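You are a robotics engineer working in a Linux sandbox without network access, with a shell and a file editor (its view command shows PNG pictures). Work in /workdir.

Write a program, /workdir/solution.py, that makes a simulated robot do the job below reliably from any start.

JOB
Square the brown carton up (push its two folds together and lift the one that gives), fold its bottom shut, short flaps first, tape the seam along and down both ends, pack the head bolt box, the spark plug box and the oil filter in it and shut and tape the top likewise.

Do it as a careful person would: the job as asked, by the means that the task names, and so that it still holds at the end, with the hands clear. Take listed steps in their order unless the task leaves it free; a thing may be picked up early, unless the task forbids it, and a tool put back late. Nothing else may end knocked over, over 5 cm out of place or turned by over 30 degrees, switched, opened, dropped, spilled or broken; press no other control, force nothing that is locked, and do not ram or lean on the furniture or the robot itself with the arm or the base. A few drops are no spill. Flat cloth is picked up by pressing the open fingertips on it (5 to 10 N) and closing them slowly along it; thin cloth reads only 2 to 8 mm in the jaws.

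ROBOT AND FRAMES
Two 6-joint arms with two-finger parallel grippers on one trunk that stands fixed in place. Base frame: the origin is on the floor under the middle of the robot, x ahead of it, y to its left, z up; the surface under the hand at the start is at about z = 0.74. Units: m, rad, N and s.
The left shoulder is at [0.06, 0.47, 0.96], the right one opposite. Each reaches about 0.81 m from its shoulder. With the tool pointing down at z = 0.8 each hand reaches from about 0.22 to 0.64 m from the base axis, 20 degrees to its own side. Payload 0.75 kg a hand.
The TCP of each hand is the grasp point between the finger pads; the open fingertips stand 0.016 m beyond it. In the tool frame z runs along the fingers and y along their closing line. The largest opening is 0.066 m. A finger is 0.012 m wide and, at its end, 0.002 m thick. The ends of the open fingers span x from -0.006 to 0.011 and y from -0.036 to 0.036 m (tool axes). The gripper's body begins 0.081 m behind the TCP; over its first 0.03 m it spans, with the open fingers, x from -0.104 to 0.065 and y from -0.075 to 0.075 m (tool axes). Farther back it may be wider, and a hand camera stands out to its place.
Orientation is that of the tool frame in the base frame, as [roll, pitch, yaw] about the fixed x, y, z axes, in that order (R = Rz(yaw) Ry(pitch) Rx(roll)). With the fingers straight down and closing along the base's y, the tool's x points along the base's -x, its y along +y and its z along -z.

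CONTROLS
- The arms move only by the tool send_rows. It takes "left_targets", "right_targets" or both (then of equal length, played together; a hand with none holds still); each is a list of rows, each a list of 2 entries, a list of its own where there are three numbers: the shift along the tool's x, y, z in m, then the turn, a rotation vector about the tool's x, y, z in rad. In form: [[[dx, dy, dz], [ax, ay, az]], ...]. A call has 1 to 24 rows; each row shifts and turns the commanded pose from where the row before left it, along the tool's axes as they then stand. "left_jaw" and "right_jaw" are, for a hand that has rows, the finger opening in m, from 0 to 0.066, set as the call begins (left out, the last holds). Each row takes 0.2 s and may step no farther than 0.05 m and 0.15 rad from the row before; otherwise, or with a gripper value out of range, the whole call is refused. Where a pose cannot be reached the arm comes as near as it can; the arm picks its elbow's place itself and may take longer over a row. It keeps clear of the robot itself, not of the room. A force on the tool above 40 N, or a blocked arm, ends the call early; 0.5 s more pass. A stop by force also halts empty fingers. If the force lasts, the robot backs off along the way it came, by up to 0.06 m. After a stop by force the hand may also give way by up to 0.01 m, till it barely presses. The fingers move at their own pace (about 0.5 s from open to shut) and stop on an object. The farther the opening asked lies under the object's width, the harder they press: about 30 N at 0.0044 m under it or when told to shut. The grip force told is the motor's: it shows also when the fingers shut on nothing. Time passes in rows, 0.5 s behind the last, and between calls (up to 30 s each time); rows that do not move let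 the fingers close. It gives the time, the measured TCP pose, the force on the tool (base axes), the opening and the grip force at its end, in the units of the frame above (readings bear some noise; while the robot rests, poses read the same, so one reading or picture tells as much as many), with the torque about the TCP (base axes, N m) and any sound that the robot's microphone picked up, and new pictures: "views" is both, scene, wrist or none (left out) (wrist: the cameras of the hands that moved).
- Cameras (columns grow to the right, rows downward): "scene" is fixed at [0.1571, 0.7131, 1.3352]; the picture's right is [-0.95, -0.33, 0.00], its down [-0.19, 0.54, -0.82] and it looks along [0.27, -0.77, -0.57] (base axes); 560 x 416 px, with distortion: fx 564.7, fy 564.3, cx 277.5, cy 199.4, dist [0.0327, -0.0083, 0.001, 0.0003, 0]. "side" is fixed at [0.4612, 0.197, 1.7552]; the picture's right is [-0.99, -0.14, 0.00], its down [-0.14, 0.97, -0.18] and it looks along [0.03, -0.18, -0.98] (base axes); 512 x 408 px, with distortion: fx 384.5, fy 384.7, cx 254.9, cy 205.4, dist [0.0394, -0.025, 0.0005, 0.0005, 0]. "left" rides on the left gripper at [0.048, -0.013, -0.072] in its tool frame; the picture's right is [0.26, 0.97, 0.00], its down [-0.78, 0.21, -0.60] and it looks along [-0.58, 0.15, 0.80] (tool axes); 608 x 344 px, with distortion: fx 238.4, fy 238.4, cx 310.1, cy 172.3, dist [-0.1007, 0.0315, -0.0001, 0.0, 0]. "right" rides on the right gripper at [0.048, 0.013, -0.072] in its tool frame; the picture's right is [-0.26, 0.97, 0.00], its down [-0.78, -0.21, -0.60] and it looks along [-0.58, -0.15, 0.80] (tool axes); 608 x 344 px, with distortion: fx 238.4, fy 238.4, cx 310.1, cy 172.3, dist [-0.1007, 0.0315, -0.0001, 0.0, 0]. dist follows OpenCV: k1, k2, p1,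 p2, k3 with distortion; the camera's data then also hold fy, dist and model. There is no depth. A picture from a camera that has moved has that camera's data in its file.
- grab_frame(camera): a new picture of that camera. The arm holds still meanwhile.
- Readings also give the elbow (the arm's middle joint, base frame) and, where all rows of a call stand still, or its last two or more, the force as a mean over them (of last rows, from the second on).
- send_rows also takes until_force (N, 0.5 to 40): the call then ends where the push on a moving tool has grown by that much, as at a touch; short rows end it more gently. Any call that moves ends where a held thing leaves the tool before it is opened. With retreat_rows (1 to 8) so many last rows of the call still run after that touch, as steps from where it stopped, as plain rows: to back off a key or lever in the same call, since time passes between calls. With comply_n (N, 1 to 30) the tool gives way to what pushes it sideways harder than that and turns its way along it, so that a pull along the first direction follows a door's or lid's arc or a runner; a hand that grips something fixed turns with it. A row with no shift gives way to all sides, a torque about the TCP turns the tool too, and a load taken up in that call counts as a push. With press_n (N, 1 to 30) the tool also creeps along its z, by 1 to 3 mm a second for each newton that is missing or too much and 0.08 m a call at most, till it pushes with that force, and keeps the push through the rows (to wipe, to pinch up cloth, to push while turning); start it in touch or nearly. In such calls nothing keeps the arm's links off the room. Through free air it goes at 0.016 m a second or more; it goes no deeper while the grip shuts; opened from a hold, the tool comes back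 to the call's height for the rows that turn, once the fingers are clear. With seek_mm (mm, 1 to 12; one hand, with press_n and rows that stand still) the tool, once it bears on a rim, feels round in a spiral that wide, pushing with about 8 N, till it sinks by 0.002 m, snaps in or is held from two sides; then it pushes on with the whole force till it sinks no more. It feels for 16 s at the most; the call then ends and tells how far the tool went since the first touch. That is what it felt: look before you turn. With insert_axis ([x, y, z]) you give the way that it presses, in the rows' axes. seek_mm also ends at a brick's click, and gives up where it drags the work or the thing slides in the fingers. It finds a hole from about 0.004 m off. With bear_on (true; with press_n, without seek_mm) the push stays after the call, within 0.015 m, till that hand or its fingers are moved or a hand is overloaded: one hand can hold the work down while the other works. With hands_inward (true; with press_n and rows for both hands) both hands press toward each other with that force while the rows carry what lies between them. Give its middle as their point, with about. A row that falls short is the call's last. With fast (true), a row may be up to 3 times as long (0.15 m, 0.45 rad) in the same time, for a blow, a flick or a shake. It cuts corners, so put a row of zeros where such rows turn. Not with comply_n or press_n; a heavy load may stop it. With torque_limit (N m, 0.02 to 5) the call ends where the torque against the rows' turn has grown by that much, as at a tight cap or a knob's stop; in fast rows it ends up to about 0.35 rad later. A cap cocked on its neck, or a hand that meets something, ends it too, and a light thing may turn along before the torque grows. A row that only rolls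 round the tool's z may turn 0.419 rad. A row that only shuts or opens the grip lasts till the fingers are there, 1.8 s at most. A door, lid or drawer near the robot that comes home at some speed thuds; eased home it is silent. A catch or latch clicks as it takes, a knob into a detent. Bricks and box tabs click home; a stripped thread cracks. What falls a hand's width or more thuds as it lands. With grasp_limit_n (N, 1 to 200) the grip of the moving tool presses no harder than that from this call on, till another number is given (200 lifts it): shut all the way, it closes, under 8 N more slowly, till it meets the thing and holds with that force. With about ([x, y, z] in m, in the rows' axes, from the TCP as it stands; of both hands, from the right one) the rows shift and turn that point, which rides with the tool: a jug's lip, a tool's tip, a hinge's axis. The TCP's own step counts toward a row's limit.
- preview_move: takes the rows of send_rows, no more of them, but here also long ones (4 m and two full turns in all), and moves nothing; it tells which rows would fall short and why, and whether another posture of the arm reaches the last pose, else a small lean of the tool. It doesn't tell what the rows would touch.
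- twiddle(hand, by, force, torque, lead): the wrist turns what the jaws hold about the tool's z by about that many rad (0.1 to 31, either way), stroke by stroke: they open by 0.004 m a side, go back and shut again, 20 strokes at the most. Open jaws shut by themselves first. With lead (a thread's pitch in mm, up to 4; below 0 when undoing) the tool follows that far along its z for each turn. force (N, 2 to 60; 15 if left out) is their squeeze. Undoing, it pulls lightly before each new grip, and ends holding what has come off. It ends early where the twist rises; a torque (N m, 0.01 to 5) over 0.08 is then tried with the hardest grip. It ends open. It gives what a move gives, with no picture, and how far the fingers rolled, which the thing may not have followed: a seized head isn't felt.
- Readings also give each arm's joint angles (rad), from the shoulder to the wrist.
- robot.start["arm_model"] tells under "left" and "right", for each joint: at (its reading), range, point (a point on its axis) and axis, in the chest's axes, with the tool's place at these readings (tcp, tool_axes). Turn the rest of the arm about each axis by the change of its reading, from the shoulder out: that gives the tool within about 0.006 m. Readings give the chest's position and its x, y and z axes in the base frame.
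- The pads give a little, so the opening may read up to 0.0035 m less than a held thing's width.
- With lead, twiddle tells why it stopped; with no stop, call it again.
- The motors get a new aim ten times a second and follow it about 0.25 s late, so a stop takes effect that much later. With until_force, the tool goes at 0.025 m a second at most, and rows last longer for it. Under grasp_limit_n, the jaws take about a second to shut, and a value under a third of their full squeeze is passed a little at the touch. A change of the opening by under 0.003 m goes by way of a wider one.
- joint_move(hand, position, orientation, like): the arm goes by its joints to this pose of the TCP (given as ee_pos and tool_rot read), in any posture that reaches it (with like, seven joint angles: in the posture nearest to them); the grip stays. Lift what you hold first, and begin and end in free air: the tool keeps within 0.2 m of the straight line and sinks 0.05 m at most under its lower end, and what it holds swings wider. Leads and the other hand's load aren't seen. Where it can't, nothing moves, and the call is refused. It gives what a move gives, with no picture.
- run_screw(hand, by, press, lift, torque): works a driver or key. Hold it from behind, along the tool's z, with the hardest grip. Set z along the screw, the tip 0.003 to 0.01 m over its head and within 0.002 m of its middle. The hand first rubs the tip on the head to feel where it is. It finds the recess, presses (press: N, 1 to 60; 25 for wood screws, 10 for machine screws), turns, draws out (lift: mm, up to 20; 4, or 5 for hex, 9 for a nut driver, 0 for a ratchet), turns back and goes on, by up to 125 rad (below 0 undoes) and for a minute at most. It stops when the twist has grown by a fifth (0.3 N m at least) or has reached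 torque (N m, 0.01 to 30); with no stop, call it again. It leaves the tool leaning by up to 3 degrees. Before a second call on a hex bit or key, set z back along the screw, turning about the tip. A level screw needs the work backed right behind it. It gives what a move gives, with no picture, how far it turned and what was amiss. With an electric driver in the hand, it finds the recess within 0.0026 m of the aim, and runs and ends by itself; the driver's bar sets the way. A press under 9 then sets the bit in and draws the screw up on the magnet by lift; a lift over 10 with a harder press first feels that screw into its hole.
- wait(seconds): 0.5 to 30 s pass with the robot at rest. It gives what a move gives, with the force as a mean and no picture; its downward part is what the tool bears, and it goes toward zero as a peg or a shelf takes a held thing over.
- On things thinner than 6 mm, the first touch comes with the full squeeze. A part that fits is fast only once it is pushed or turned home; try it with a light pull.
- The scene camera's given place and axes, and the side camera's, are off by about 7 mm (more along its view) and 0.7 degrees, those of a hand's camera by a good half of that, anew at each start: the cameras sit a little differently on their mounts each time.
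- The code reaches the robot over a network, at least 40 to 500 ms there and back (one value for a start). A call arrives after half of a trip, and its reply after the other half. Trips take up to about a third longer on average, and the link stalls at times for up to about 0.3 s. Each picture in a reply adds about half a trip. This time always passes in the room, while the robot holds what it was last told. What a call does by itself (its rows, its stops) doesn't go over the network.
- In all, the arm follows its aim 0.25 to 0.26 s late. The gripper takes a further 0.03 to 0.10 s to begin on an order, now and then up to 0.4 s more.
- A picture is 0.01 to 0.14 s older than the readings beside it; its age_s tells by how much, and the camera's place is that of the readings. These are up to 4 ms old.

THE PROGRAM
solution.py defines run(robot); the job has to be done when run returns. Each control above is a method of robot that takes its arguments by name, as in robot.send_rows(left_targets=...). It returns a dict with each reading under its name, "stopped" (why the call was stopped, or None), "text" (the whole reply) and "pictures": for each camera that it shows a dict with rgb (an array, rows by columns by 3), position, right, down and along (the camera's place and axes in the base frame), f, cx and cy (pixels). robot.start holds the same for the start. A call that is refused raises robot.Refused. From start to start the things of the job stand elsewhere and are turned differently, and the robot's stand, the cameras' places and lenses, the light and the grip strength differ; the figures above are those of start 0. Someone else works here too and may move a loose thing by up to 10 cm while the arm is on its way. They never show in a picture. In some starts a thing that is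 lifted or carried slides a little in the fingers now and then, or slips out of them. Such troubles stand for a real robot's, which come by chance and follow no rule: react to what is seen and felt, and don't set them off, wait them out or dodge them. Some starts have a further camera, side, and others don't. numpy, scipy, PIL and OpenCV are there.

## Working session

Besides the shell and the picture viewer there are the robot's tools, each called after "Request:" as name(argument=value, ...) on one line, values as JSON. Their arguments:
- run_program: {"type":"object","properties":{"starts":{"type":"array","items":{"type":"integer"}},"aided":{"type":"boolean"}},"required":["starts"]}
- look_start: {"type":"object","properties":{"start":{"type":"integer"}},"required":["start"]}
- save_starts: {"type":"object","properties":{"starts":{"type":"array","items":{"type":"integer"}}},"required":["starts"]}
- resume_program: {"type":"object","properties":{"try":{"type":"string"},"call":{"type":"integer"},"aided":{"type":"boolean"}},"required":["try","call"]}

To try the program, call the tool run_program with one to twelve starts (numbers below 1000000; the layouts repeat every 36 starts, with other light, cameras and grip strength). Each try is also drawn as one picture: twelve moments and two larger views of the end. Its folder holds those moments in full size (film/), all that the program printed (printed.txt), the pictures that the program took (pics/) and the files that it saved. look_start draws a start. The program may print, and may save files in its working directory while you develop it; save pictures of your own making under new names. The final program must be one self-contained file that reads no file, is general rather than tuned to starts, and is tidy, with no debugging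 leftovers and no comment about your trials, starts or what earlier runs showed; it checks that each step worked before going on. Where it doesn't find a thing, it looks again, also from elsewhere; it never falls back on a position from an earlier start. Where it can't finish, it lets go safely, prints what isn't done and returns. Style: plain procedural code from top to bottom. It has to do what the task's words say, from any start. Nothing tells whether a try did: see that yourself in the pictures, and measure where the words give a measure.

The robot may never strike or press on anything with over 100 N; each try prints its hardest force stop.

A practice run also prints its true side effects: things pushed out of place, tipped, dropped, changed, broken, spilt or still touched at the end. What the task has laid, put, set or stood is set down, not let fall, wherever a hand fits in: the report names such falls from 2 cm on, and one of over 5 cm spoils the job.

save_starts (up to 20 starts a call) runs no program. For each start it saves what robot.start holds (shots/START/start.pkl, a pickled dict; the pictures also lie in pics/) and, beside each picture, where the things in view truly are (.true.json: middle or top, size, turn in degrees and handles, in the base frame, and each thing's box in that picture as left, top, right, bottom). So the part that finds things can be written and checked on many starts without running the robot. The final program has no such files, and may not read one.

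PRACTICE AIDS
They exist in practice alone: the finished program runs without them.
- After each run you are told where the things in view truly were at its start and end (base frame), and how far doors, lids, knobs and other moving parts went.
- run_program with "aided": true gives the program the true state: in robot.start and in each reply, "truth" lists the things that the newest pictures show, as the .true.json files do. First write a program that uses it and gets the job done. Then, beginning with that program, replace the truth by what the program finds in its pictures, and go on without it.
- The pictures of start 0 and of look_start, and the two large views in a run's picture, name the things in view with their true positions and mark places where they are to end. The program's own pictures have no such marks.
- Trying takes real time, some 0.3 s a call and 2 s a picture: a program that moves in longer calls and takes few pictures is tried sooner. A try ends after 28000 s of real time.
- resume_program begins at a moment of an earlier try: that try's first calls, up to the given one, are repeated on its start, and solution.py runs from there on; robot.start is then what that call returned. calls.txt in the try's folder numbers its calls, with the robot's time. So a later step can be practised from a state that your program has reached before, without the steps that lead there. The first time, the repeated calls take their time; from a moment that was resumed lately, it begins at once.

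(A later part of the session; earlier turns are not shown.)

```bash
cd /workdir; cat src/b_arms.py src/j_job.py
```

```text
# ---------------------------------------------------------------- the arms

SHOULDER = {'left': vec(0.06, 0.47, 0.9605), 'right': vec(0.06, -0.47, 0.9605)}
UPPER_ARM, FOREARM, WRIST, ELBOW_SET = 0.30594, 0.30, 0.20, 0.1974
LOWEST = vec(-3.054, -1.815, 0.035, -3.054, -1.8326, -3.054)
HIGHEST = vec(3.054, 1.2217, 3.1067, 3.054, 2.199, 3.054)
FINGER_END = 0.016
WIDE = 0.066

# Spheres (x, y, z, radius) in the tool frame; those of a finger move out with half the opening.
FINGER_SPHERES = np.array([[0, 0.001, 0.011, 0.006], [0, 0.003, -0.005, 0.009], [0, 0.007, -0.025, 0.014], [0, 0.012, -0.05, 0.02]])
BODY_SPHERES = np.array([[0, y, -0.094, 0.02] for y in (-0.058, -0.03, 0, 0.03, 0.058)]
                        + [[0.048, 0, -0.092, 0.022], [-0.065, 0, -0.125, 0.027], [-0.093, 0, -0.125, 0.027],
                           [0, 0, -0.125, 0.034], [0, 0, -0.16, 0.036], [0, 0, -0.2, 0.045]])

ROBOT = {}
ARM = {hand: {'offset': np.zeros(6), 'load': np.zeros((0, 4)), 'busy': None} for hand in HANDS}
OBSTACLES = {'table': [(shift(0.5, 0, TABLE - 0.5), vec(2, 2, 0.5))],
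             'trunk': [(shift(-0.03, 0, 0.6), vec(0.205, 0.6, 0.245))]}


def forward(hand, q):
    """The tool's pose and the elbow's place for joint angles, or for a stack of them."""
    a = np.degrees(np.moveaxis(np.asarray(q, float), -1, 0))
    s = -SIDE[hand]
    base = turn('z', s * a[0])
    elbow = SHOULDER[hand] + UPPER_ARM * axis(base @ turn('y', a[1] + np.degrees(ELBOW_SET)), 2)
    forearm = shift(elbow) @ base @ turn('y', a[1] + a[2]) @ shift(0, 0, FOREARM)
    return forearm @ turn('z', s * a[3]) @ turn('y', a[4]) @ turn('z', s * a[5]) @ shift(0, 0, WRIST), elbow


def joints(hand, T, bend):
    """The joint angles for poses, with the wrist bent to the side `bend`, and how far they are from a limit."""
    s = -SIDE[hand]
    d = origin(T) - WRIST * axis(T, 2) - SHOULDER[hand]
    stretch = ((d * d).sum(-1) - UPPER_ARM ** 2 - FOREARM ** 2) / (2 * UPPER_ARM * FOREARM)
    elbow = np.arccos(np.clip(stretch, -1, 1))
    swing = np.arctan2(d[..., 1], d[..., 0])
    lean = (np.arctan2(np.hypot(d[..., 0], d[..., 1]), d[..., 2])
            - np.arctan2(FOREARM * np.sin(elbow), UPPER_ARM + FOREARM * np.cos(elbow)))
    M = turn('y', -np.degrees(lean + elbow)) @ turn('z', -np.degrees(swing)) @ T
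    q = np.stack([s * swing, lean - ELBOW_SET, elbow + ELBOW_SET,
                  s * np.arctan2(bend * M[..., 1, 2], bend * M[..., 0, 2]),
                  bend * np.arccos(np.clip(M[..., 2, 2], -1, 1)),
                  s * np.arctan2(bend * M[..., 2, 1], -bend * M[..., 2, 0])], -1)
    read = q - ARM[hand]['offset']
    limits = np.minimum(np.minimum(q, read) - LOWEST, HIGHEST - np.maximum(q, read)).min(-1)
    return q, np.minimum.reduce([limits, np.abs(q[..., 4]) - 0.12, elbow - 0.2 - np.maximum(stretch - 1, 0)])


def follow(hand, poses, bend):
    """The joint angles along a way, and their least distance from a limit."""
    q, margin = joints(hand, poses, bend)
    jump = np.abs(np.diff(q, axis=0)).max() if len(q) > 1 else 0
    return q, min(margin.min(), 1.0 - jump)


def bend_of(hand):
    return 1 if ARM[hand]['q'][4] >= 0 else -1


def spheres(hand, q, jaw):
    """Centres and radii of spheres round the fingers, the gripper, the forearm and the load, for a stack of joint angles."""
    T, elbow = forward(hand, q)
    finger = FINGER_SPHERES + vec(0, jaw / 2, 0, 0)
    gripper = np.vstack([finger, finger * vec(1, -1, 1, 1), BODY_SPHERES])
    wrist = origin(T) - WRIST * axis(T, 2)
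    forearm = np.stack([wrist + (elbow - wrist) * part for part in (0.2, 0.4, 0.6, 0.8, 1)], -2)
    load = ARM[hand]['load']
    return (np.concatenate([apply(T, gripper[:, :3]), forearm, apply(T, load[:, :3])], -2),
            np.r_[gripper[:, 3], [0.045] * 5, load[:, 3]])


def distance(points, boxes):
    """How far points lie outside the nearest of some boxes (pose, half sizes)."""
    least = np.full(points.shape[:-1], np.inf)
    for T, half in boxes:
        d = np.abs((points - origin(T)) @ T[:3, :3]) - half
        least = np.minimum(least, np.linalg.norm(np.maximum(d, 0), axis=-1) + np.minimum(d.max(-1), 0))
    return least


def room(hand, q, jaw, touching=(), moving=()):
    """The free space round an arm for a stack of joint angles.

    The fingers and their load may meet what is `touching`, and what is `moving` does not count.
    """
    centres, radii = spheres(hand, q, jaw)
    body = slice(2 * len(FINGER_SPHERES), 2 * len(FINGER_SPHERES) + len(BODY_SPHERES) + 5)
    free = np.full(len(q), np.inf)
    for name, boxes in OBSTACLES.items():
        if name not in moving:
            part = body if name in touching else slice(None)
            free = np.minimum(free, (distance(centres[:, part], boxes) - radii[part]).min(-1))
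    if OTHER[hand] not in moving:
        free = np.minimum(free, (distance_to_arm(centres, OTHER[hand]) - radii).min(-1) - 0.01)
    return free


def distance_to_arm(points, hand):
    centres, radii = spheres(hand, ARM[hand]['q'][None], ARM[hand]['jaw'])
    return (np.linalg.norm(points[..., None, :] - centres[0], axis=-1) - radii).min(-1)


def motor_joints(hand, reply):
    """The joint angles as the motors read them, refined by the tool's pose."""
    coarse = vec(*reply[hand + '_joint angles'])[[0, 1, 3, 4, 5, 6]]
    fine = joints(hand, read_pose(hand, reply), 1 if coarse[4] >= 0 else -1)[0]
    return fine if np.abs(fine - coarse).max() < 0.03 else coarse


def read_pose(hand, reply):
    return twist(reply[hand + '_ee_pos'], Rotation.from_euler('xyz', reply[hand + '_tool_rot']).as_rotvec())


def where(hand):
    """Where the tool truly is."""
    return forward(hand, motor_joints(hand, ROBOT['reply']) + ARM[hand]['offset'])[0]


def opening(hand):
    return ROBOT['reply'][hand + '_finger_gap']


def aim(hand, by=0):
    """Where the tool was last sent, shifted."""
    return shift(by + np.zeros(3)) @ ARM[hand]['aim']


def lag(hand):
    return origin(aim(hand)) - origin(where(hand))


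def command_for(hand, q, drag):
    """The pose to command so that the joints come to rest at q, although their friction holds them back."""
    play = vec(0.0035, 0.0135 + 0.012 * abs(np.sin(q[1] + ELBOW_SET)), 0.008, 0.003, 0.004, 0.003)
    return forward(hand, q - ARM[hand]['offset'] + play * drag)[0]


def take_bearings(hand):
    """Takes the place at which a free arm rests as the result of its last command."""
    arm = ARM[hand]
    arm['q'] = motor_joints(hand, ROBOT['reply']) + arm['offset']
    arm['command'] = command_for(hand, arm['q'], arm['drag'])


def stand_still(hands):
    """Gives up the hands' aims, as after a stop."""
    for hand in hands:
        ARM[hand].update(drag=np.zeros(6), aim=where(hand))
        take_bearings(hand)


def start_arms(robot):
    ROBOT.update(robot=robot, reply=robot.start)
    for hand in HANDS:
        ARM[hand]['jaw'] = opening(hand)
    stand_still(HANDS)


def send(paths, jaws=None, **options):
    """Drives the arms through stacks of joint angles. Gives the text of the replies.

    A pinched crease that gives way stops the arms like a thing that is lost; they then go on.
    """
    rows = {hand: [] for hand in paths}
    for step in zip(*paths.values()):
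        goals, pieces = {}, 1
        for hand, q in zip(paths, step):
            arm = ARM[hand]
            arm['drag'] = np.clip(arm['drag'] + (q - arm['q']) / 0.001, -1, 1)
            arm['q'] = q
            goals[hand] = command_for(hand, q, arm['drag'])
            change = inverse(arm['command']) @ goals[hand]
            pieces = max(pieces, int(max(np.linalg.norm(origin(change)) / 0.0495, np.linalg.norm(rotation_vector(change)) / 0.149)) + 1)
        for hand, goal in goals.items():
            change = inverse(ARM[hand]['command']) @ goal
            move, spin = origin(change) / pieces, rotation_vector(change) / pieces
            rows[hand] += [[apply(twist(0 * EZ, -k * spin), move).tolist(), spin.tolist()] for k in range(pieces)]
            ARM[hand]['command'] = goal
    for hand in paths:
        ARM[hand]['aim'] = forward(hand, ARM[hand]['q'])[0]
    for hand, jaw in (jaws or {}).items():
        ARM[hand]['jaw'] = options[hand + '_jaw'] = float(min(jaw, WIDE))
    text = ''
    for first in range(0, len(rows[hand]), 24):
        reply = ROBOT['robot'].send_rows(**{hand + '_targets': rows[hand][first:first + 24] for hand in rows}, **options)
        ROBOT['reply'] = reply
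        text += reply['text']
        dbg_reply(paths)
        if reply['stopped'] or 'out of reach' in reply['text']:
            stand_still(paths)
            if 'left the tool' not in (reply['stopped'] or '') or any(len(arm['load']) for arm in ARM.values()):
                raise RuntimeError('a move was cut short: %s' % (reply['stopped'] or 'out of reach'))
            done = 1 + sum(np.abs(path - ARM[hand]['q']).max(1) for hand, path in paths.items()).argmin()
            return text + send({hand: path[done:] for hand, path in paths.items()}, **options)
    return text


def press(ways, step=0.01, jaws=None, **options):
    """Moves the hands through lists of poses, in touch with something or about to be."""
    ways = subdivide({hand: [aim(hand)] + list(way) for hand, way in ways.items()}, step, min(0.12, step * 6))
    paths = {}
    for hand, way in ways.items():
        q, margin = follow(hand, way, bend_of(hand))
        if margin < min(-0.1, follow(hand, way[:1], bend_of(hand))[1]):
            raise RuntimeError('the %s arm cannot follow its way' % hand)
        paths[hand] = q[1:]
    return send(paths, jaws, **options)


def glide(ways, step=0.03, jaws=None, **options):
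    """Moves the hands through lists of poses in free air."""
    press(ways, step, jaws, **options)
    for hand in ways:
        take_bearings(hand)


def bear_down(hand, way):
    """Presses along a way, as far as the joints' ranges allow."""
    way = subdivide({hand: [aim(hand), *way]}, 0.008, 0.05)[hand]
    margins = joints(hand, way, bend_of(hand))[1]
    press({hand: way[1:max(np.argmax(np.r_[margins, 0] < 0.035), 2)]})


def settle(*hands):
    """Corrects what the last free move fell short by."""
    for _ in range(3):
        astray = [hand for hand in hands if np.linalg.norm(lag(hand)) > 0.0015]
        if astray:
            glide({hand: [aim(hand)] for hand in astray})


def set_jaws(jaws, **options):
    for hand, jaw in jaws.items():
        ARM[hand]['jaw'] = jaw
        options.update({hand + '_jaw': jaw, hand + '_targets': [[[0, 0, 0], [0, 0, 0]]] * 3})
    ROBOT['reply'] = ROBOT['robot'].send_rows(**options)
    dbg_reply(jaws)
    if ROBOT['reply']['stopped']:
        stand_still(jaws)


def wait(seconds):
    ROBOT['reply'] = ROBOT['robot'].wait(seconds=seconds)


def feel(directions, farthest, step=0.003, give=0.003):
    """Advances the hands in small steps until each falls behind or is pushed back. Gives the poses of those that met something."""
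    before = {hand: lag(hand) @ d for hand, d in directions.items()}
    met = {}
    for _ in range(round(farthest / step)):
        going = {hand: d for hand, d in directions.items() if hand not in met}
        if going:
            press({hand: [aim(hand, step * d)] for hand, d in going.items()})
        met.update({hand: where(hand) for hand, d in going.items()
                    if lag(hand) @ d - before[hand] > give or d @ ROBOT['reply'][hand + '_ft_force'] < -17})
    return met


def joint_path(hand, corners):
    """Joint angles along straight lines between corners. The wrist passes its straight pose by itself."""
    stops = [corners[0]]
    for b in corners[1:]:
        a = stops[-1]
        if a[4] * b[4] < 0:
            middle = a + (b - a) * a[4] / (a[4] - b[4])
            stops += [middle + vec(0, 0, 0, 0, 0.17 * np.sign(end[4]), 0) for end in (a, b)]
        stops.append(b)
    path = [stops[0][None]]
    for a, b in zip(stops, stops[1:]):
        T = forward(hand, np.linspace(a, b, 9))[0]
        length = np.linalg.norm(np.diff(origin(T), axis=0), axis=1).max() / 0.038
        angle = np.linalg.norm(rotation_vector(inverse(T[:-1]) @ T[1:]), axis=1).max() / 0.125
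        count = 1 if a[4] * b[4] < 0 else int(max(8 * length, 8 * angle, np.abs(b - a).max() / 0.14)) + 1
        path.append(np.linspace(a, b, count + 1)[1:])
    return np.vstack(path)


def route(hand, goal, jaw):
    """A short way by the joints to the goal that keeps clear of everything, or None."""
    start = ARM[hand]['q']
    jaw = max(jaw, ARM[hand]['jaw'])
    ends = room(hand, np.array([start, goal]), jaw)
    chance = np.random.default_rng(0)
    for tried in range(400):
        spread = min(tried / 60, 1)
        between = [start + (goal - start) * part + spread * (chance.normal(size=6) * vec(0.25, 0.2, 0.25, 0.2, 0.3, 0.2) - vec(0, 0.25, 0, 0, 0, 0))
                   for part in (chance.uniform(0, 0.15), chance.uniform(0.85, 1))] if tried else []
        between = [np.clip(q, LOWEST + vec(0.15, 0.15, 0.5, 0.15, 0.15, 0.15), HIGHEST - 0.15) for q in between]
        if any(abs(q[4]) < 0.2 for q in between):
            continue
        path = joint_path(hand, [start] + between + [goal])
        steps = np.abs(np.diff(path, axis=0)).max(1)
        gone = np.r_[0, np.cumsum(steps)]
        needed = np.minimum(0.04, np.minimum(ends[0] + 0.06 * gone, ends[1] + 0.06 * (gone[-1] - gone))) - 0.004
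        if (room(hand, path, jaw) >= needed).all():
            return path[1:]
    return None


def eased(path):
    """The steps of a path after its start, with the last ones shortened so that the arm does not overshoot."""
    last = len(path) - 1
    places = np.r_[np.arange(1, last - 2), last - vec(2.1, 1.4, 0.8, 0.35, 0.1, 0)]
    return np.column_stack([np.interp(places[places > 0], np.arange(len(path)), angles) for angles in path.T])


def swing(hand, path, jaw):
    """Drives a free arm along a route. Rows cannot take the wrist through its straight pose, so that is a joint move."""
    arm = ARM[hand]
    for piece in np.split(path, np.flatnonzero(np.diff(path[:, 4] >= 0)) + 1):
        if piece[0, 4] * arm['q'][4] < 0:
            q = piece[0] - arm['offset']
            T = forward(hand, q)[0]
            ROBOT['reply'] = ROBOT['robot'].joint_move(
                hand=hand, position=origin(T).tolist(), like=np.insert(q, 2, 0).tolist(),
                orientation=Rotation.from_matrix(T[:3, :3]).as_euler('xyz').tolist())
            arm.update(q=piece[0], command=T)
            if len(piece) > 5:
                swing(hand, piece[1:3], jaw)
                piece = piece[3:]
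        send({hand: eased(np.vstack([arm['q'], piece]))}, {hand: jaw})
    take_bearings(hand)


def travel(hand, goal, jaw=WIDE):
    """Takes a hand through free air to joint angles. The other hand makes way if it has to and can."""
    path = route(hand, goal, jaw) if room(hand, goal[None], jaw)[0] > -0.005 else None
    if path is None and not ARM[OTHER[hand]]['busy']:
        park(OTHER[hand])
    path = route(hand, goal, jaw) if path is None else path
    if path is None:
        raise RuntimeError('no free way for the %s arm' % hand)
    swing(hand, path, jaw)


def park(hand):
    goal = joints(hand, shift(0.33, 0.42 * SIDE[hand], 1.06) @ pointing(0, 80), 1)[0]
    path = route(hand, goal, ARM[hand]['jaw'])
    if path is None:
        raise RuntimeError('no free way for the %s arm' % hand)
    swing(hand, path, ARM[hand]['jaw'])


def rate(hand, way, jaw, touching=(), moving=()):
    """How well a hand can follow a way: 1 at best, below 0 if it cannot. Also gives the first joint angles."""
    way = subdivide({hand: list(way) + [way[-1]]}, 0.04, 0.2)[hand]
    now = bend_of(hand)
    q, margin = follow(hand, way, now)
    if margin < 0.3:
        q, margin = max((q, margin), follow(hand, way, -now), key=lambda path: path[1] + 0.02 * (path[0][0, 4] * now > 0))
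    mark = min(margin / 0.3, 1)
    if mark > -1:
        mark = min(mark, room(hand, q, jaw, touching, (OTHER[hand],) * (not ARM[OTHER[hand]]['busy']) + moving).min() / 0.025)
    return mark, q[0]


def best(hand, way_of, options, jaw, touching=(), moving=()):
    """The way that rates best, with its mark. Options are a cost, which counts against the mark, and arguments for `way_of`."""
    top, chosen = -np.inf, None
    for cost, *choice in sorted(options, key=lambda option: option[0]):
        if 1 - cost <= top:
            break
        way = way_of(*choice)
        mark, q = rate(hand, way, jaw, touching, moving)
        if mark - cost - (mark < 0) > top:
            top, chosen = mark - cost - (mark < 0), {'mark': mark, 'way': way, 'q': q, 'jaw': jaw, 'choice': choice}
    return chosen


def worst(plans):
    return min(plan['mark'] for plan in plans.values())


def approach(plans):
    """Brings the hands to the first poses of their ways, in a posture from which they can follow them."""
    dbg('approach', {hand: (plan['mark'], plan['choice']) for hand, plan in plans.items()})
    if worst(plans) < -0.3:
        raise RuntimeError('it is out of reach or hemmed in')
    for idle in set(HANDS) - set(plans):
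        if not ARM[idle]['busy'] and distance_to_arm(origin(plans[OTHER[idle]]['way']), idle).min() < 0.24:
            park(idle)
    for hand in 2 * sorted(plans, key=lambda hand: -room(hand, plans[hand]['q'][None], plans[hand]['jaw'])[0]):
        if np.abs(plans[hand]['q'] - ARM[hand]['q']).max() > 0.1 or ARM[hand]['jaw'] != plans[hand]['jaw']:
            travel(hand, plans[hand]['q'], plans[hand]['jaw'])


def part_of(plans, first, last=None):
    return {hand: plan['way'][first:last] for hand, plan in plans.items()}


def way_out(hand):
    """A step upward: back along the fingers, unless the trunk or the end of a joint is in the way."""
    T = aim(hand)
    steps = shift(0.025 * unit(EZ + np.array([-axis(T, 2), 0 * EZ, EX, unit(SHOULDER[hand] - origin(T))]))) @ T
    q, margin = joints(hand, steps, bend_of(hand))
    centres, radii = spheres(hand, q, 0)
    free = (distance(centres, OBSTACLES['trunk']) - radii).min(1)
    return steps[np.minimum(np.minimum(margin / 0.05, free / 0.005), 1).argmax()]


def withdraw(*hands):
    """Draws hands back and up until they are clear."""
    for _ in range(7):
        tight = [hand for hand in hands if room(hand, ARM[hand]['q'][None], ARM[hand]['jaw'])[0] < 0.02]
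        if tight:
            glide({hand: [way_out(hand)] for hand in tight}, 0.015)


def fingertip(T, finger=0, jaw=0):
    """The tool's pose that puts the end of a finger (-1 or 1, or 0 for their middle) at T."""
    return T @ shift(0, -finger * jaw / 2, -FINGER_END)


# ---------------------------------------------------------------- the job

def shut_and_tape():
    fold_short_flaps()
    tape_seam()


def let_go():
    """After trouble: puts down what the hands hold and draws them clear."""
    stand_still(HANDS)
    for hand in HANDS:
        held = ARM[hand]['busy']
        if held == 'tape gun' and opening(hand) > 0.01:
            put_gun_back()
        elif held in GOODS and opening(hand) > 0.01:
            take_part_back(hand)
        elif held in (*GOODS, 'tape gun'):
            print('The %s has slipped out of the fingers.' % held)
            note_thing(held, resting(held, *place_of(where(hand))))
        elif opening(hand) > ARM[hand]['jaw'] + 0.002 or 0 < ARM[hand]['jaw'] < 0.02:
            set_jaws({hand: min(opening(hand) + 0.03, WIDE)})
        ARM[hand].update(busy=None, load=np.zeros((0, 4)))
        withdraw(hand)


def attempt(step, *arguments):
    """Does a step, and after trouble looks at the carton anew and goes on with it. Says whether it was done."""
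    for tried in range(5):
        try:
            if tried:
                let_go()
            if tried and 'near edge' in JOB:
                find_tube() if 'tube' in JOB else find_standing()
            step(*arguments)
            return True
        except Exception as trouble:
            print('Trouble:', trouble)
            dbg('TROUBLE', traceback.format_exc())
    return False


STEPS = [('find the things', survey),
         ('square the carton up', square_up),
         ('stand it up', stand_up),
         ('shut and tape its bottom', shut_and_tape),
         ('turn it over', turn_over),
         ('open its top', make_ready_for_packing),
         *[('pack the ' + name, pack, name) for name in GOODS],
         ('shut and tape its top', shut_and_tape)]


def run(robot):
    start_arms(robot)
    dbg_resume(robot)
    for number, (_, *step) in enumerate(STEPS):
        if not attempt(*step):
            print('Not done:', ', '.join(words for words, *_ in STEPS[number:]))
            break
        dbg_mark('s%d' % DEV['step']); DEV['step'] += 1
    else:
        print('The carton is packed and taped.')
    try:
        let_go()
        for hand in HANDS:
            park(hand)
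    except Exception as trouble:
        print('The hands stay where they are:', trouble)
    dbg_end()
```

```bash
cd /workdir; cat src/h_tape.py
```

```text
# ---------------------------------------------------------------- taping
#
# The gun is taken from above by its handle. As it is lifted it swings in the fingers, until it hangs at an angle to them.

GUN_SPHERES = np.array([[-0.13, -0.017, 0, 0.02], [-0.05, -0.017, 0, 0.02], [0.036, 0.01, 0, 0.052], [0.1, -0.01, 0, 0.033], [0.1415, -0.05, 0, 0.02]])
HANGING = vec(37, 0, 0, 0, 0, 0)
SAG = vec(0, 0, -4.5, 0, 0, 0)


def gun_in_hand(figures):
    """The gun's frame in the tool frame, by its swing, its other two turns and its shift."""
    return (shift(figures[3:] + 0.012 * EZ) @ turn('y', figures[0] - 90) @ turn('x', 180 + figures[1]) @ turn('z', figures[2])
            @ shift(0.002 * EZ - GRIP))


def note_held_gun(figures):
    JOB['held'] = np.array(figures, float)
    ARM['right']['load'] = np.column_stack([apply(gun_in_hand(figures), GUN_SPHERES[:, :3]), GUN_SPHERES[:, 3]])


def gun_tilting_way(T, skew, drag, hanging):
    """Down to the handle, and up along an arc round the gun's head, which is first dragged some way toward the robot."""
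    tilts = np.r_[0, 0, np.arange(0, 64, 7), 63]
    head = vec(0.154, GRIP[1], -GUN_HEIGHT)
    grips = origin(shift(head - np.outer(drag * np.minimum(tilts / 30, 1), EX)) @ turn('y', tilts) @ shift(GRIP - head))
    above = 0.01 + np.r_[0.1, 0.045, np.zeros(10), 0.04]
    return T @ shift(grips + np.outer(above, EZ)) @ turn('y', (hanging - 27) * tilts / 63) @ pointing(skew, 90, 180)


def roller_way(T, stations, held):
    """The tool's poses for the roller's stations.

    A station is how far the roller is past the carton's middle, its height over the lid, how far the gun leans forward,
    and the forces along the seam and downward (N), for which the soft arm is sent farther.
    """
    along, height, lean, push, bear = np.array(stations, float).T

    def tool(lean):
        return T @ shift(-along, 0, LID + height) @ turn('y', 90 - lean) @ turn('x', 90) @ shift(-ROLLER) @ inverse(gun_in_hand(held))

    moment = -push * (0.2355 * cos(lean) + 0.033 * sin(lean)) - bear * (0.2355 * sin(lean) - 0.033 * cos(lean))
    return at(origin(tool(lean)) - np.outer(0.004 * push, axis(T, 0)) - np.outer(0.0022 * bear, EZ), tool(lean + 11.5 * moment))


ROLLING = END_WALL + ROLLER_RADIUS
HOVER = (-0.165, -0.04, -12, 0, 0)
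SEAM = [HOVER, (-ROLLING, -0.065, -12, 3.5, 0), (-ROLLING, 0, -12, 3.5, 0), (-0.06, ROLLER_RADIUS, 10, 1, 3.5), (0, ROLLER_RADIUS, 30, 1, 3.5),
        (0.1, ROLLER_RADIUS, 45, 1, 3.5), (0.14, -0.005, 58, 0, 0), (0.12, -0.05, 58, 0, 0), (0.16, -0.05, 58, 0, 0), (0.13, 0.08, 25, 0, 0)]


def hold_down_way(T, along, across, slant, dip, heights):
    return fingertip(T @ shift(along, across, LID + 0.005 + np.array(heights)) @ pointing(slant, dip))


def straddle_way(T):
    """The open fingertips press both long flaps shut."""
    return hold_down_way(T, -0.03, 0, -15, 45, (0.09, 0.055, 0.002, -0.04))


def aside_way(T):
    """The fingertips hold the carton by the edge of its far flap, out of the gun's way."""
    return hold_down_way(T, 0, 0.066, -43, 35, (0.02, -0.05))


def taping_mark(T):
    note_held_gun(HANGING)
    mark = rate('right', roller_way(T, SEAM, HANGING), 0.02, ('table',), ('carton', 'tape gun'))[0]
    ARM['right']['load'] = np.zeros((0, 4))
    return min(mark, rate('left', np.concatenate([straddle_way(T)[:3], aside_way(T)]), WIDE, (), ('carton',))[0])


def turning_way(lifted, hover, way_round):
    """From where the gun was lifted to the carton's end, turning about the upright so that it swings no further."""
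    azimuths = heading(axis(lifted, 1)), heading(axis(hover, 1))
    total = (azimuths[1] - azimuths[0]) % 360 - 360 * way_round
    level = subdivide({'right': [lifted, at(origin(hover), turn('z', -total) @ hover)]}, 0.02, 0.05)['right']
    return at(origin(level), turn('z', np.linspace(0, total, len(level))) @ level)


def take_gun():
    """Picks the gun up and brings it to the carton's near end."""
    last_seen = JOB['tape gun']
    find_thing('tape gun', 'right')
    if 'gun home' not in JOB or np.linalg.norm(origin(JOB['tape gun']) - origin(last_seen)) > 0.03:
        JOB['gun home'] = JOB['tape gun']
    hover = roller_way(JOB['carton'], [HOVER], HANGING)[0]

    def way_of(skew, drag, way_round):
        lifting = gun_tilting_way(JOB['tape gun'], skew, drag, HANGING[0])
        return np.concatenate([lifting, turning_way(lifting[-1], hover, way_round)[1:]])

    options = [(abs(skew) / 30 + drag, skew, drag, way_round) for skew in range(-12, 13, 3) for drag in (0.02, 0.07, 0.12, 0.17) for way_round in (0, 1)]
    plans = {'right': best('right', way_of, options, 0.05, ('table',), ('tape gun',))}
    approach(plans)
    check_thing('tape gun', 'right')
    glide(part_of(plans, 1, 2), 0.02)
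    glide(part_of(plans, 2, 3), 0.01)
    settle('right')
    set_jaws({'right': 0})
    wait(1)
    dbg_gun('gripped')
    if abs(opening('right') - 0.0216) > 0.004:
        raise RuntimeError('the handle of the gun is not in the fingers')
    del OBSTACLES['tape gun']
    note_held_gun(HANGING)
    ARM['right']['busy'] = 'tape gun'
    glide(part_of(plans, 3, 13), 0.025)
    glide(part_of(plans, 13), 0.025)
    settle('right')
    dbg_gun('hover')


def put_gun_back():
    """Sets the gun's head down where it lay, and lowers the handle in an arc."""
    measure_held_gun()
    along, beside, height = roller_place()
    if along > -0.16 and abs(beside) < 0.06:
        stations = [(along, max(height, 0.06), 20, 0, 0), (HOVER[0], 0.05, 15, 0, 0)] if along > -0.11 else [HOVER]
        glide({'right': roller_way(JOB['carton'], stations, JOB['held'])}, 0.02)

    def way_of(skew, drag, way_round):
        lifting = gun_tilting_way(JOB['gun home'] @ turn('z', skew), 0, drag, JOB['held'][0])
        return np.concatenate([lifting, turning_way(lifting[-1], aim('right'), way_round)[1:]])[::-1]

    crowding = {skew: max(0.06 - clearance(apply(JOB['gun home'] @ turn('z', skew), GUN_SPHERES[:, :3]), ()), 0) for skew in range(-15, 16, 3)}
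    options = [(abs(skew) / 25 + 20 * crowding[skew] + 3 * drag, skew, drag, way_round)
               for skew in crowding for drag in (0, 0.04, 0.08, 0.12, 0.17) for way_round in (0, 1)]
    plan = best('right', way_of, options, 0.05, ('table',))
    dbg('lowering', plan['mark'], plan['choice'])
    glide({'right': plan['way'][:-12]}, 0.025)
    measure_held_gun()
    way = way_of(*plan['choice'])
    glide({'right': way[-13:-12]}, 0.01)
    press({'right': way[-12:-2]}, 0.012)
    settle('right')
    dbg_gun('down')
    set_jaws({'right': 0.05})
    ARM['right'].update(busy=None, load=np.zeros((0, 4)))
    note_thing('tape gun', JOB['gun home'] @ turn('z', plan['choice'][0]))
    glide({'right': way[-2:]}, 0.02)
    find_thing('tape gun', 'right')
    dbg('gun left', place_of(inverse(JOB['gun home']) @ JOB['tape gun']))


def held_gun_shape(figures):
    T = where('right') @ gun_in_hand(figures)
    return [('red', block(T @ shift(-0.0885, -0.017, 0.001), vec(0.0645, 0.0105, 0.0155))),
            ('orange', drum(T @ shift(ROLL), (0.052, 0.052), (-0.022, 0.026)))]


def measure_held_gun(*views):
    """Sees how the gun hangs in the fingers. Says whether that could be seen."""
    views = [*views, take('scene'), take('right')]
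    results = []
    for swing_by in (0, 14, -14, 28, -28):
        if max((share for _, _, share in results), default=0) < 0.55:
            results.append(fit(held_gun_shape, views, JOB['held'] + vec(swing_by, 0, 0, 0, 0, 0), (10, 3, 2, 0.008, 0.001, 0.008), (30, 16, 8, 4, 3)))
    figures, doubt, share = max(results, key=lambda result: result[2])
    dbg('HELD', figures * vec(1, 1, 1, 1000, 1000, 1000), doubt * vec(1, 1, 1, 1000, 1000, 1000), share, len(results)); dbg_save('held')
    if share > 0.55:
        note_held_gun(figures)
    return share > 0.55


def roller_place():
    """How far the roller is past the carton's middle, beside its seam and over its lid."""
    return apply(inverse(JOB['carton']) @ where('right') @ gun_in_hand(JOB['held']), ROLLER) * vec(-1, 1, 1) - LID * EZ


def roll(*stations, step=0.005):
    """Takes the roller through stations and steers it toward the seam. Says whether the tape was heard."""
    text = press({'right': roller_way(JOB['carton'] @ shift(0, JOB['steer'], 0), stations, JOB['held'])}, step)
    JOB['steer'] = np.clip(JOB['steer'] - 0.5 * roller_place()[1], -0.025, 0.025)
    dbg_gun(np.array(stations[-1]) * vec(1000, 1000, 1, 1, 1))
    return any(line.startswith('heard') and ('rip' in line or 'snap' in line) for line in text.split('\n'))


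def hold_flaps_shut():
    T = JOB['carton']
    way = straddle_way(T)
    mark, q = rate('left', np.concatenate([way[:3], aside_way(T)[:1]]), WIDE, (), ('carton',))
    approach({'left': {'mark': mark, 'q': q, 'jaw': WIDE, 'choice': ()}})
    ARM['left']['busy'] = 'carton'
    glide({'left': way[1:2]}, 0.02)
    check_carton('left')
    bear_down('left', way[2:])
    dbg_truth('straddled')


def tape_near_end():
    """Rolls up the near end wall, pushing harder until the tape comes, and over the edge."""
    lean = HOVER[2]
    for push in (3.1, 3.7, 4.4, None):
        if push is None:
            raise RuntimeError('the tape does not stick to the near end')
        roll((-ROLLING - 0.008, -0.068, lean, 0, 0), step=0.01)
        roll((-ROLLING, -0.068, lean, push, 0))
        if roll((-ROLLING, -0.025, lean, push, -1)):
            break
        roll((-ROLLING - 0.008, -0.025, lean, 0, 0), step=0.01)
    roll((-ROLLING, -0.01, lean, push, -1), (-ROLLING, -0.002, lean, push, 0))
    roll((-ROLLING + 0.002, 0.008, -10, 2, 0), (-ROLLING + 0.007, 0.015, -8, 1.5, 0), step=0.003)
    roll((-END_WALL, 0.015, -5, 1.3, 0), (-0.107, ROLLER_RADIUS, -3, 1, 2), step=0.003)
    roll((-0.095, ROLLER_RADIUS, 0, 0.8, 3.5), (-0.06, ROLLER_RADIUS, 10, 0.3, 3.5))


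def tape_top():
    """Rolls along the seam, while the left hand makes way and holds the carton by its far flap."""
    aside = aside_way(JOB['carton'])
    press({'left': [at(origin(aim('left')) * vec(1, 1, 0) + origin(aside[0]) * EZ, aim('left')), aside[0]]}, 0.012, {'left': 0.03})
    bear_down('left', aside[1:])
    heard = [roll((along, ROLLER_RADIUS, lean, push, 3.5), step=0.007) for along, lean, push in ((-0.02, 23, 0.3), (0.02, 33, 1), (0.06, 40, 1), (0.1, 45, 1))]
    if not any(heard):
        raise RuntimeError('the tape does not stick to the seam')


def tape_far_end():
    """Rolls off the far edge, comes back against the wall just under it, rolls down, and tears the tape off."""
    roll((0.113, ROLLER_RADIUS, 50, 1, 2.5))
    note_held_gun(JOB['held'] + SAG)
    pried = JOB['held'][2]
    roll((0.142, 0.004, 58, 0, 0))
    measure_held_gun()
    roll((0.14, -0.022, 58, 0, 0))
    settle('right')
    dbg_gun('settled')
    roll((ROLLING, -0.022, 58, 0, 0))
    JOB['held'][2] = pried
    roll((ROLLING, -0.022, 58, -2.3, 0))
    roll((ROLLING, -0.045, 58, -2.3, 0.5))
    roll((ROLLING, -0.072, 58, -2.3, 0.5))
    roll((0.155, -0.06, 58, 0, 0), step=0.008)
    for height in (0.08, 0.11, 0.14):
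        if roll((0.16, height - 0.07, 45, 0, 0), (0.14, height, 25, 0, 0), step=0.015):
            return


def lay_tape():
    views = []
    while not (views and measure_held_gun(views[-1])):
        if len(views) == 3:
            raise RuntimeError('the gun is not seen in the fingers')
        views.append(look('left', apply(where('right') @ gun_in_hand(JOB['held']), ROLL), 0.3, views, steep=0.1))
    JOB['steer'] = 0
    glide({'right': roller_way(JOB['carton'], [HOVER], JOB['held'])}, 0.01)
    settle('right')
    hold_flaps_shut()
    tape_near_end()
    tape_top()
    tape_far_end()
    lifted = aside_way(JOB['carton'])[0]
    glide({'left': [lifted, shift(0.06 * (EZ - axis(lifted, 2))) @ lifted]}, 0.012)
    ARM['left']['busy'] = None
    note_carton(JOB['carton'], JOB['square'], SHUT, JOB['lower'])


def tape_is_on():
    """Looks whether the tape lies along the whole seam and down both ends."""
    for hand in HANDS:
        end = JOB['carton'] @ turn('z', 90 - 90 * SIDE[hand]) @ shift(-END_WALL, 0, LID)
        strip = np.array([(0, 0, -down) for down in np.arange(0.014, 0.04, 0.005)] + [(along, 0, 0) for along in np.arange(0.014, 0.12, 0.008)])
        views = []
        while len(views) < 3:
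            views.append(look(hand, origin(end), 0.27, views, steep=0, toward=axis(end, 0)))
            values, visible = np.moveaxis([seen_as(views[-1], 'tape', apply(end, strip + vec(0, across, 0))) for across in (-0.05, -0.01, 0.01, 0.05)], 1, 0)
            taped = values[1:3].max(0) - values[[0, 3]].mean(0) > 0.08
            dbg('TAPE', hand, np.round(values[1:3].max(0) - values[[0, 3]].mean(0), 2), values[[0, 3]].mean(), visible.min())
            if (~taped).sum() < 2:
                break
        else:
            return False
    return True


def tape_seam():
    for _ in range(2):
        if JOB['upper'][2:].min() < 40:
            fold_long_flaps()
        bring_carton([taping_mark], TAPING_PLACE)
        dbg_mark('longs%d' % DEV['step'])
        take_gun()
        dbg_mark('gun%d' % DEV['step'])
        lay_tape()
        dbg_mark('tape%d' % DEV['step'])
        put_gun_back()
        find_standing()
        if tape_is_on():
            return
    if JOB['upper'][2:].min() < 80:
        raise RuntimeError('the tape does not hold the flaps')
```

```bash
cd /workdir; cat src/i_packing.py src/d_things.py
```

```text
# ---------------------------------------------------------------- packing
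#
# Only the right hand reaches down into the carton, so the left hand first brings within its reach what lies beyond.

# Where each part goes on the carton's floor (x, y, yaw), clear of the short flaps' sweep, and how far the hand leans there.
BERTHS = {'head bolt box': (0.044, 0, 90, -16), 'spark plug box': (-0.029, -0.041, 0, -18), 'oil filter': (-0.012, 0.022, 45, 0)}
PACKING_PLACE = vec(0.41, -0.21, -90)

# How far a loaded wrist may be from its shoulder. With a straighter elbow the force reading runs into its limit.
LADEN_REACH = 0.567


def grip_on(name, turned, pitch=0, lean=0):
    """The tool's pose in a part's frame, with the fingers across its width. Fingers that lean tip the part as they shut."""
    height = GOODS[name][1][2] * (0.52 if name == 'oil filter' else 0.25)
    return fingertip(shift(0, 0, height + 0.012 * abs(sin(lean))) @ turn('x', lean) @ pointing(turned, 90 - pitch))


def jaw_for(name):
    return min(GOODS[name][1][1] + 0.015, WIDE)


def excess(hand, T):
    """By what level step the tool is too far from the shoulder to bear a load."""
    d = origin(T) - WRIST * axis(T, 2) - SHOULDER[hand]
    level = d * vec(1, 1, 0)
    return unit(level) * np.maximum(np.linalg.norm(level, axis=-1) - np.sqrt(LADEN_REACH ** 2 - d[..., 2] ** 2), 0)[..., None]


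def carrying_way(hand, start, end, way_round, height):
    """Down to the tool's pose `start`, along the table if that is far off, up, across while turning, and down to `end`."""
    turning = (heading(axis(end, 1)) - heading(axis(start, 1))) % 360 - 360 * way_round
    places = np.linspace(origin(start), origin(end), 7) * vec(1, 1, 0) + height * EZ
    across = at(places, turn('z', np.linspace(0, turning, 7)) @ np.array([start] * 4 + [turn('z', -turning) @ end] * 3))
    laden = np.concatenate([[start], across])
    return np.concatenate([shift(0, 0, vec(0.09, 0.045, 0)) @ start, shift(-excess(hand, laden)) @ laden, [end]])


def berth(name, T):
    x, y, yaw, lean = BERTHS[name]
    return T @ shift(x, y, 2 * CARD - LID + GOODS[name][1][1] / 2 * abs(sin(lean))) @ turn('z', yaw) @ turn('x', lean)


def turns_for(name):
    return range(0, 360, 45 if name == 'oil filter' else 180)


def plan_packing(name, place, T):
    """The right hand's plan for taking a part from a place into the carton at T."""
    def way_of(turned, facing, pitch, way_round):
        over_the_rim = T[2, 3] + LID + FLAP + 0.02 + grip_on(name, 0)[2, 3]
        start, end = resting(name, *place) @ grip_on(name, turned, pitch), berth(name, T) @ grip_on(name, facing, pitch)
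        return carrying_way('right', start, end, way_round, over_the_rim)

    ends = sorted(product(turns_for(name), (0, 10, -10, 20, -20)),
                  key=lambda end: -rate('right', [berth(name, T) @ grip_on(name, *end)], jaw_for(name), ('table', 'carton'))[0])
    options = [(0, turned, *end, way_round) for end in ends[:3] for turned in turns_for(name) for way_round in (0, 1)]
    return best('right', way_of, options, jaw_for(name), ('table', 'board', 'carton'), (name,))


def left_grips(name):
    """The left hand's handiest grips on a part where it lies. For one that lies far off the hand comes slantwise and askew."""
    skews, leans = {'head bolt box': ((0, 13, -13, 25, -25), (0, 7, -7, 14, -14)),
                    'spark plug box': ((0, 10, -10), (0, 7, -7, 14, -14)), 'oil filter': ((0,), (0,))}[name]
    grips = []
    for turned, skew, pitch, lean in product(turns_for(name), skews, (0, 20, -20, 38, -38), leans):
        way = shift(0, 0, vec(0.09, 0)) @ JOB[name] @ grip_on(name, turned + skew, pitch, lean)
        cost = abs(skew) / 80 + abs(pitch) / 300 + abs(lean) / 40 + np.linalg.norm(excess('left', way[1])) / 0.12
        grips.append((cost + 1 - rate('left', way, WIDE, ('table', 'board'), (name,))[0], turned, skew, pitch, lean))
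    return sorted(grips)[:8]


def plan_bringing(name, place, grips):
    """The left hand's plan for taking a part to another place on the table. On the way it may nudge the other parts."""
    def poses(turned, skew, pitch, lean, round_end):
        return JOB[name] @ grip_on(name, turned + skew, pitch, lean), resting(name, *place) @ grip_on(name, round_end, pitch)

    def way_of(way_round, *choice):
        start, end = poses(*choice)
        return carrying_way('left', start, end, way_round, max(start[2, 3], end[2, 3]) + 0.08)

    options = [(cost + np.linalg.norm(excess('left', poses(*grip, round_end)[1])) / 0.03, way_round, *grip, round_end)
               for cost, *grip in grips for round_end in (0, 180) for way_round in (0, 1)]
    plan = best('left', way_of, options, WIDE, ('table', 'board', *GOODS), (name,))
    plan['mark'] = min(plan['mark'], 1 - np.linalg.norm(excess('left', plan['way'][-1])) / 0.02)
    return plan


def handover_places(name, T):
    """Free and level places for a part beside the carton at T that the right hand can reach, the handiest first."""
    places = np.array(list(product(np.arange(JOB['near edge'] + 0.035, 0.46, 0.02), T[1, 3] + np.arange(0.165, 0.32, 0.015), range(0, 180, 30))))
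    places = places[np.linalg.norm(places[:, :2] - SHOULDER['right'][:2], axis=1) < 0.565]
    feet = apply(lying(*places.T), np.array(list(product(np.linspace(-1, 1, 5), (-1, 1), (0,)))) * GOODS[name][1] / 2)
    from_board = distance(feet, [(board, half + EZ) for board, half in OBSTACLES['board']])
    others = [box for other in OBSTACLES if other not in (name, 'table', 'board') for box in OBSTACLES[other]]
    free = distance(feet + 0.015 * EZ, others).min(1)
    costs = np.linalg.norm(places[:, :2] - vec(0.32, 0), axis=1) / 4 - np.minimum(free, 0.08)
    usable = ((from_board.min(1) > 0.006) | (from_board.max(1) < -0.012)) & (free > 0.025) & (feet[..., 0].min(1) > JOB['near edge'] - 0.015)
    return places[usable][np.argsort(costs[usable])]


def plan_next_move(name):
    """A mark for getting a part into the carton, the hand that has to move it next, that hand's plan, and the place to which it goes first."""
    T = JOB['carton']
    plan = plan_packing(name, place_of(JOB[name]), T)
    top, grips = (plan['mark'] + 0.15, 'right', plan, None), None
    for tried, place in enumerate(handover_places(name, T)[:50]):
        if top[0] > 0.4 - tried / 120:
            break
        mark = plan_packing(name, place, T)['mark'] + 0.1
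        if mark > top[0]:
            grips = grips or left_grips(name)
            plan = plan_bringing(name, place, grips)
            top = max(top, (min(mark - 0.1, plan['mark']), 'left', plan, place), key=lambda option: option[0])
    return top


def packing_mark(T):
    """How well the right hand can take the parts into the carton if it stands at T."""
    standing_now = OBSTACLES['carton']
    OBSTACLES['carton'] = carton_boxes(T, JOB['square'], JOB['upper'], JOB['lower'])
    mark = 1
    for name in GOODS:
        if name not in JOB['packed'] and mark > 0:
            places = [place_of(JOB[name]), *handover_places(name, T)[:2]]
            mark = min(mark, 0.5 + max(plan_packing(name, place, T)['mark'] for place in places))
    OBSTACLES['carton'] = standing_now
    return mark


def set_down(hand, pose):
    """Lowers a part toward the tool's pose, lets go of it once it is felt to rest on something, and lifts the hand."""
    above = aim(hand)
    name, width = ARM[hand]['busy'], opening(hand)
    glide({hand: [shift(0.085 * EZ) @ pose]}, 0.015)
    settle(hand)
    press({hand: [shift(0.012 * EZ) @ pose]}, 0.008)
    if opening(hand) < width - 0.01 or width < 0.01:
        raise RuntimeError('the %s has slipped out of the fingers' % name)
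    met = feel({hand: -EZ}, 0.03, 0.003, 0.002)
    dbg_part(name, hand, 'down %s' % [round(1000 * (T[2, 3] - pose[2, 3])) for T in met.values()])
    set_jaws({hand: min(width + 0.012, WIDE)})
    ARM[hand].update(busy=None, load=np.zeros((0, 4)))
    glide({hand: [shift(0.03 * EZ) @ pose, above]}, 0.012)
    dbg_part(name, hand, 'left')


def take_part_back(hand):
    way = JOB['carrying way']
    nearest = 4 + np.linalg.norm(origin(way[4:11]) - origin(aim(hand)), axis=1).argmin()
    glide({hand: [aim(hand, (way[4] - aim(hand))[2, 3] * EZ), *way[nearest:3:-1]]}, 0.015)
    set_down(hand, way[3])


def move_part(name, hand, plan):
    way = JOB['carrying way'] = plan['way']
    approach({hand: plan})
    glide({hand: way[1:2]}, 0.02)
    settle(hand)
    check_thing(name, hand)
    glide({hand: way[2:3]}, 0.01)
    settle(hand)
    set_jaws({hand: 0})
    wait(0.5)
    dbg_part(name, hand, 'gripped')
    if not 0.02 < opening(hand) < plan['jaw'] - 0.003:
        raise RuntimeError('the %s is not in the fingers' % name)
    del OBSTACLES[name]
    ARM[hand].update(busy=name, load=np.array([[0, 0, 0.008, 0.02]]))
    press({hand: way[3:4]}, 0.003)
    glide({hand: way[4:11]}, 0.015)
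    settle(hand)
    dbg_part(name, hand, 'carried')
    set_down(hand, way[11])


def pack(name):
    for tried in range(4):
        find_thing(name, 'right' if JOB[name][1, 3] < 0.06 else 'left')
        if (np.abs(apply(inverse(JOB['carton']), origin(JOB[name])))[:2] < vec(LONG, SHORT) / 2).all():
            del OBSTACLES[name]
            JOB['packed'].append(name)
            return
        mark, hand, plan, place = plan_next_move(name)
        dbg('handing', mark, place)
        if mark < -0.1 and not tried:
            bring_carton([packing_mark], PACKING_PLACE)
        elif hand == 'right':
            move_part(name, hand, plan)
            JOB['packed'].append(name)
            dbg_mark(name[:2] + 'in')
            return
        else:
            move_part(name, hand, plan)
            note_thing(name, resting(name, *place))
            park('left')
            dbg_mark(name[:2] + 'over')
    raise RuntimeError('the %s cannot be brought within reach' % name)


def make_ready_for_packing():
    spread_near_flap()
    bring_carton([packing_mark], PACKING_PLACE)
# ---------------------------------------------------------------- the things
#
# The carton's frame lies in the middle of its four walls: x runs along the seam, z toward the flaps that are uppermost.
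# Its flaps are listed as those at -x, +x, -y and +y; their angles are 0 in line with the wall and 90 when shut.

LONG, SHORT, WALL, FLAP, CARD = 0.22, 0.15, 0.101, 0.0756, 0.004
END_WALL = LONG / 2 + CARD
SHORT_HINGE = vec(-0.112, 0, 0.047)
LONG_HINGE = vec(0, -0.077, 0.0505)
LID = 0.0525
UPRIGHT, SHUT = np.zeros(4), np.full(4, 90.0)

# A part's frame lies in the middle of its foot, with x along its length.
GOODS = {'head bolt box': ('green', vec(0.138, 0.04, 0.03)),
         'spark plug box': ('yellow', vec(0.09, 0.048, 0.026)),
         'oil filter': ('blue', vec(0.054, 0.054, 0.054))}
BOARD = vec(0.16, 0.27, 0.008)

# The gun's frame, as it lies: x from the handle to the head, z up from its side plate.
GUN_HEIGHT = 0.029
GRIP = vec(-0.10, -0.017, 0)
ROLL = vec(0.036, 0.01, 0)
ROLLER = vec(0.1415, -0.05, 0)
ROLLER_RADIUS = 0.0125

# The leaflet's frame lies in the middle of its lower edge, with x pointing away from the reader.
LEAFLET = turn('y', -63) @ shift(0.1485, 0, 0)

# What is known so far about the things.
JOB = {'packed': []}


def carton_boxes(T, square=90, upper=UPRIGHT, lower=UPRIGHT):
    """The walls and flaps as boxes. `square` is the angle between the walls at the corner at -x, -y."""
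    slant = vec(cos(square), sin(square), 0) * SHORT / 2
    walls = (shift(-LONG / 2, 0, 0) @ turn('z', square + 180), shift(LONG / 2, 0, 0) @ turn('z', square),
             shift(-slant), shift(slant) @ turn('z', 180))
    boxes = []
    for k, wall in enumerate(walls):
        length, hinge = (SHORT, SHORT_HINGE[2]) if k < 2 else (LONG, LONG_HINGE[2])
        middle = T @ wall @ shift(0, -CARD / 2, 0)
        boxes.append((middle, vec(length / 2, CARD / 2, hinge)))
        for way, angle in ((1, upper[k]), (-1, lower[k])):
            flap = middle @ shift(0, 0, way * hinge) @ turn('x', -way * angle) @ shift(0, 0, way * FLAP / 2)
            boxes.append((flap, vec(length / 2 - 0.0035, CARD / 2, FLAP / 2)))
    return boxes


def carton_shape(*state):
    return [('brown', block(T, half)[[0, 1, 5, 4, 3, 2, 6, 7]]) for T, half in carton_boxes(*state)]


def on_its_side(x, y, yaw, square):
    """The carton's frame when it lies on the long wall whose middle is at x, y, with its bottom flaps at -y."""
    return lying(x, y, yaw) @ shift(SHORT / 2 * cos(square), 0, CARD + SHORT / 2 * sin(square)) @ turn('x', 90)


def tube_shape(figures):
    return carton_shape(on_its_side(*figures), figures[3])


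def standing(x, y, yaw, lower):
    """The carton's frame when it stands on its lower flaps, whether they are open or shut."""
    return lying(x, y, yaw, TABLE + LID + (FLAP - CARD / 2) * cos(lower[2]))


def place_of(T):
    return vec(T[0, 3], T[1, 3], heading(axis(T, 0)))


def good_shape(name, T):
    """The can, or the printed top of a box."""
    paint, (length, width, height) = GOODS[name]
    if paint == 'blue':
        return [(paint, drum(T, (0.0255, 0.0255), (0, height - 0.005))), (paint, drum(T, (0.0255, 0.016), (height - 0.005, height - 0.001)))]
    return [(paint, block(T @ shift(0, 0.16 * width, height), vec(length / 2, 0.34 * width, 0))),
            ('white', block(T @ shift(0, -0.34 * width, height), vec(length / 2, 0.16 * width, 0)))]


def gun_shape(T):
    return [('red', drum(T @ shift(ROLL), (0.0367, 0.0367), (0.026, 0.026))),
            ('red', block(T @ shift(-0.0875, -0.017, 0.001), vec(0.0635, 0.009, 0.014)))]


def leaflet_shape(T):
    """Its two rows of drawings."""
    return [('print', drum(T @ LEAFLET @ shift(up, across, 0), (0.038, 0.038), (0, 0)))
            for up in (-0.09, 0.042) for across in (-0.15, -0.05, 0.05, 0.15)]


def note_leaflet(T, width):
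    OBSTACLES['leaflet'] = [(T @ LEAFLET @ shift(0, 0, -0.04), vec(0.155, width / 2, 0.045))]


def note_carton(T, square, upper, lower):
    JOB.update(carton=T, square=square, upper=np.array(upper, float), lower=np.array(lower, float))
    OBSTACLES['carton'] = carton_boxes(T, square, upper, lower)


def note_tube(figures):
    JOB['tube'] = np.array(figures, float)
    note_carton(on_its_side(*figures), figures[3], UPRIGHT, UPRIGHT)


def note_thing(name, T):
    JOB[name] = T
    if name == 'tape gun':
        OBSTACLES[name] = [(T @ shift(-0.09, -0.017, -0.007), vec(0.064, 0.012, 0.022)), (T @ shift(0.065, 0, 0), vec(0.089, 0.0625, 0.029))]
    else:
        OBSTACLES[name] = [(T @ shift(0, 0, GOODS[name][1][2] / 2), GOODS[name][1] / 2)]


def rim_points(boxes):
    """Points along the edges of the thin boxes of a carton."""
    ring = np.array([(x, 0, z) for x in np.linspace(-1, 1, 7) for z in (-1, 0, 1) if abs(x) == 1 or z])
    return np.vstack([apply(T, ring * half) for T, half in boxes])


def clearance(points, moving):
    """How far points are from the things on the table, apart from those that are `moving`."""
    boxes = [box for name in OBSTACLES if name not in moving + ('table',) for box in OBSTACLES[name]]
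    return distance(points, boxes).min()
```

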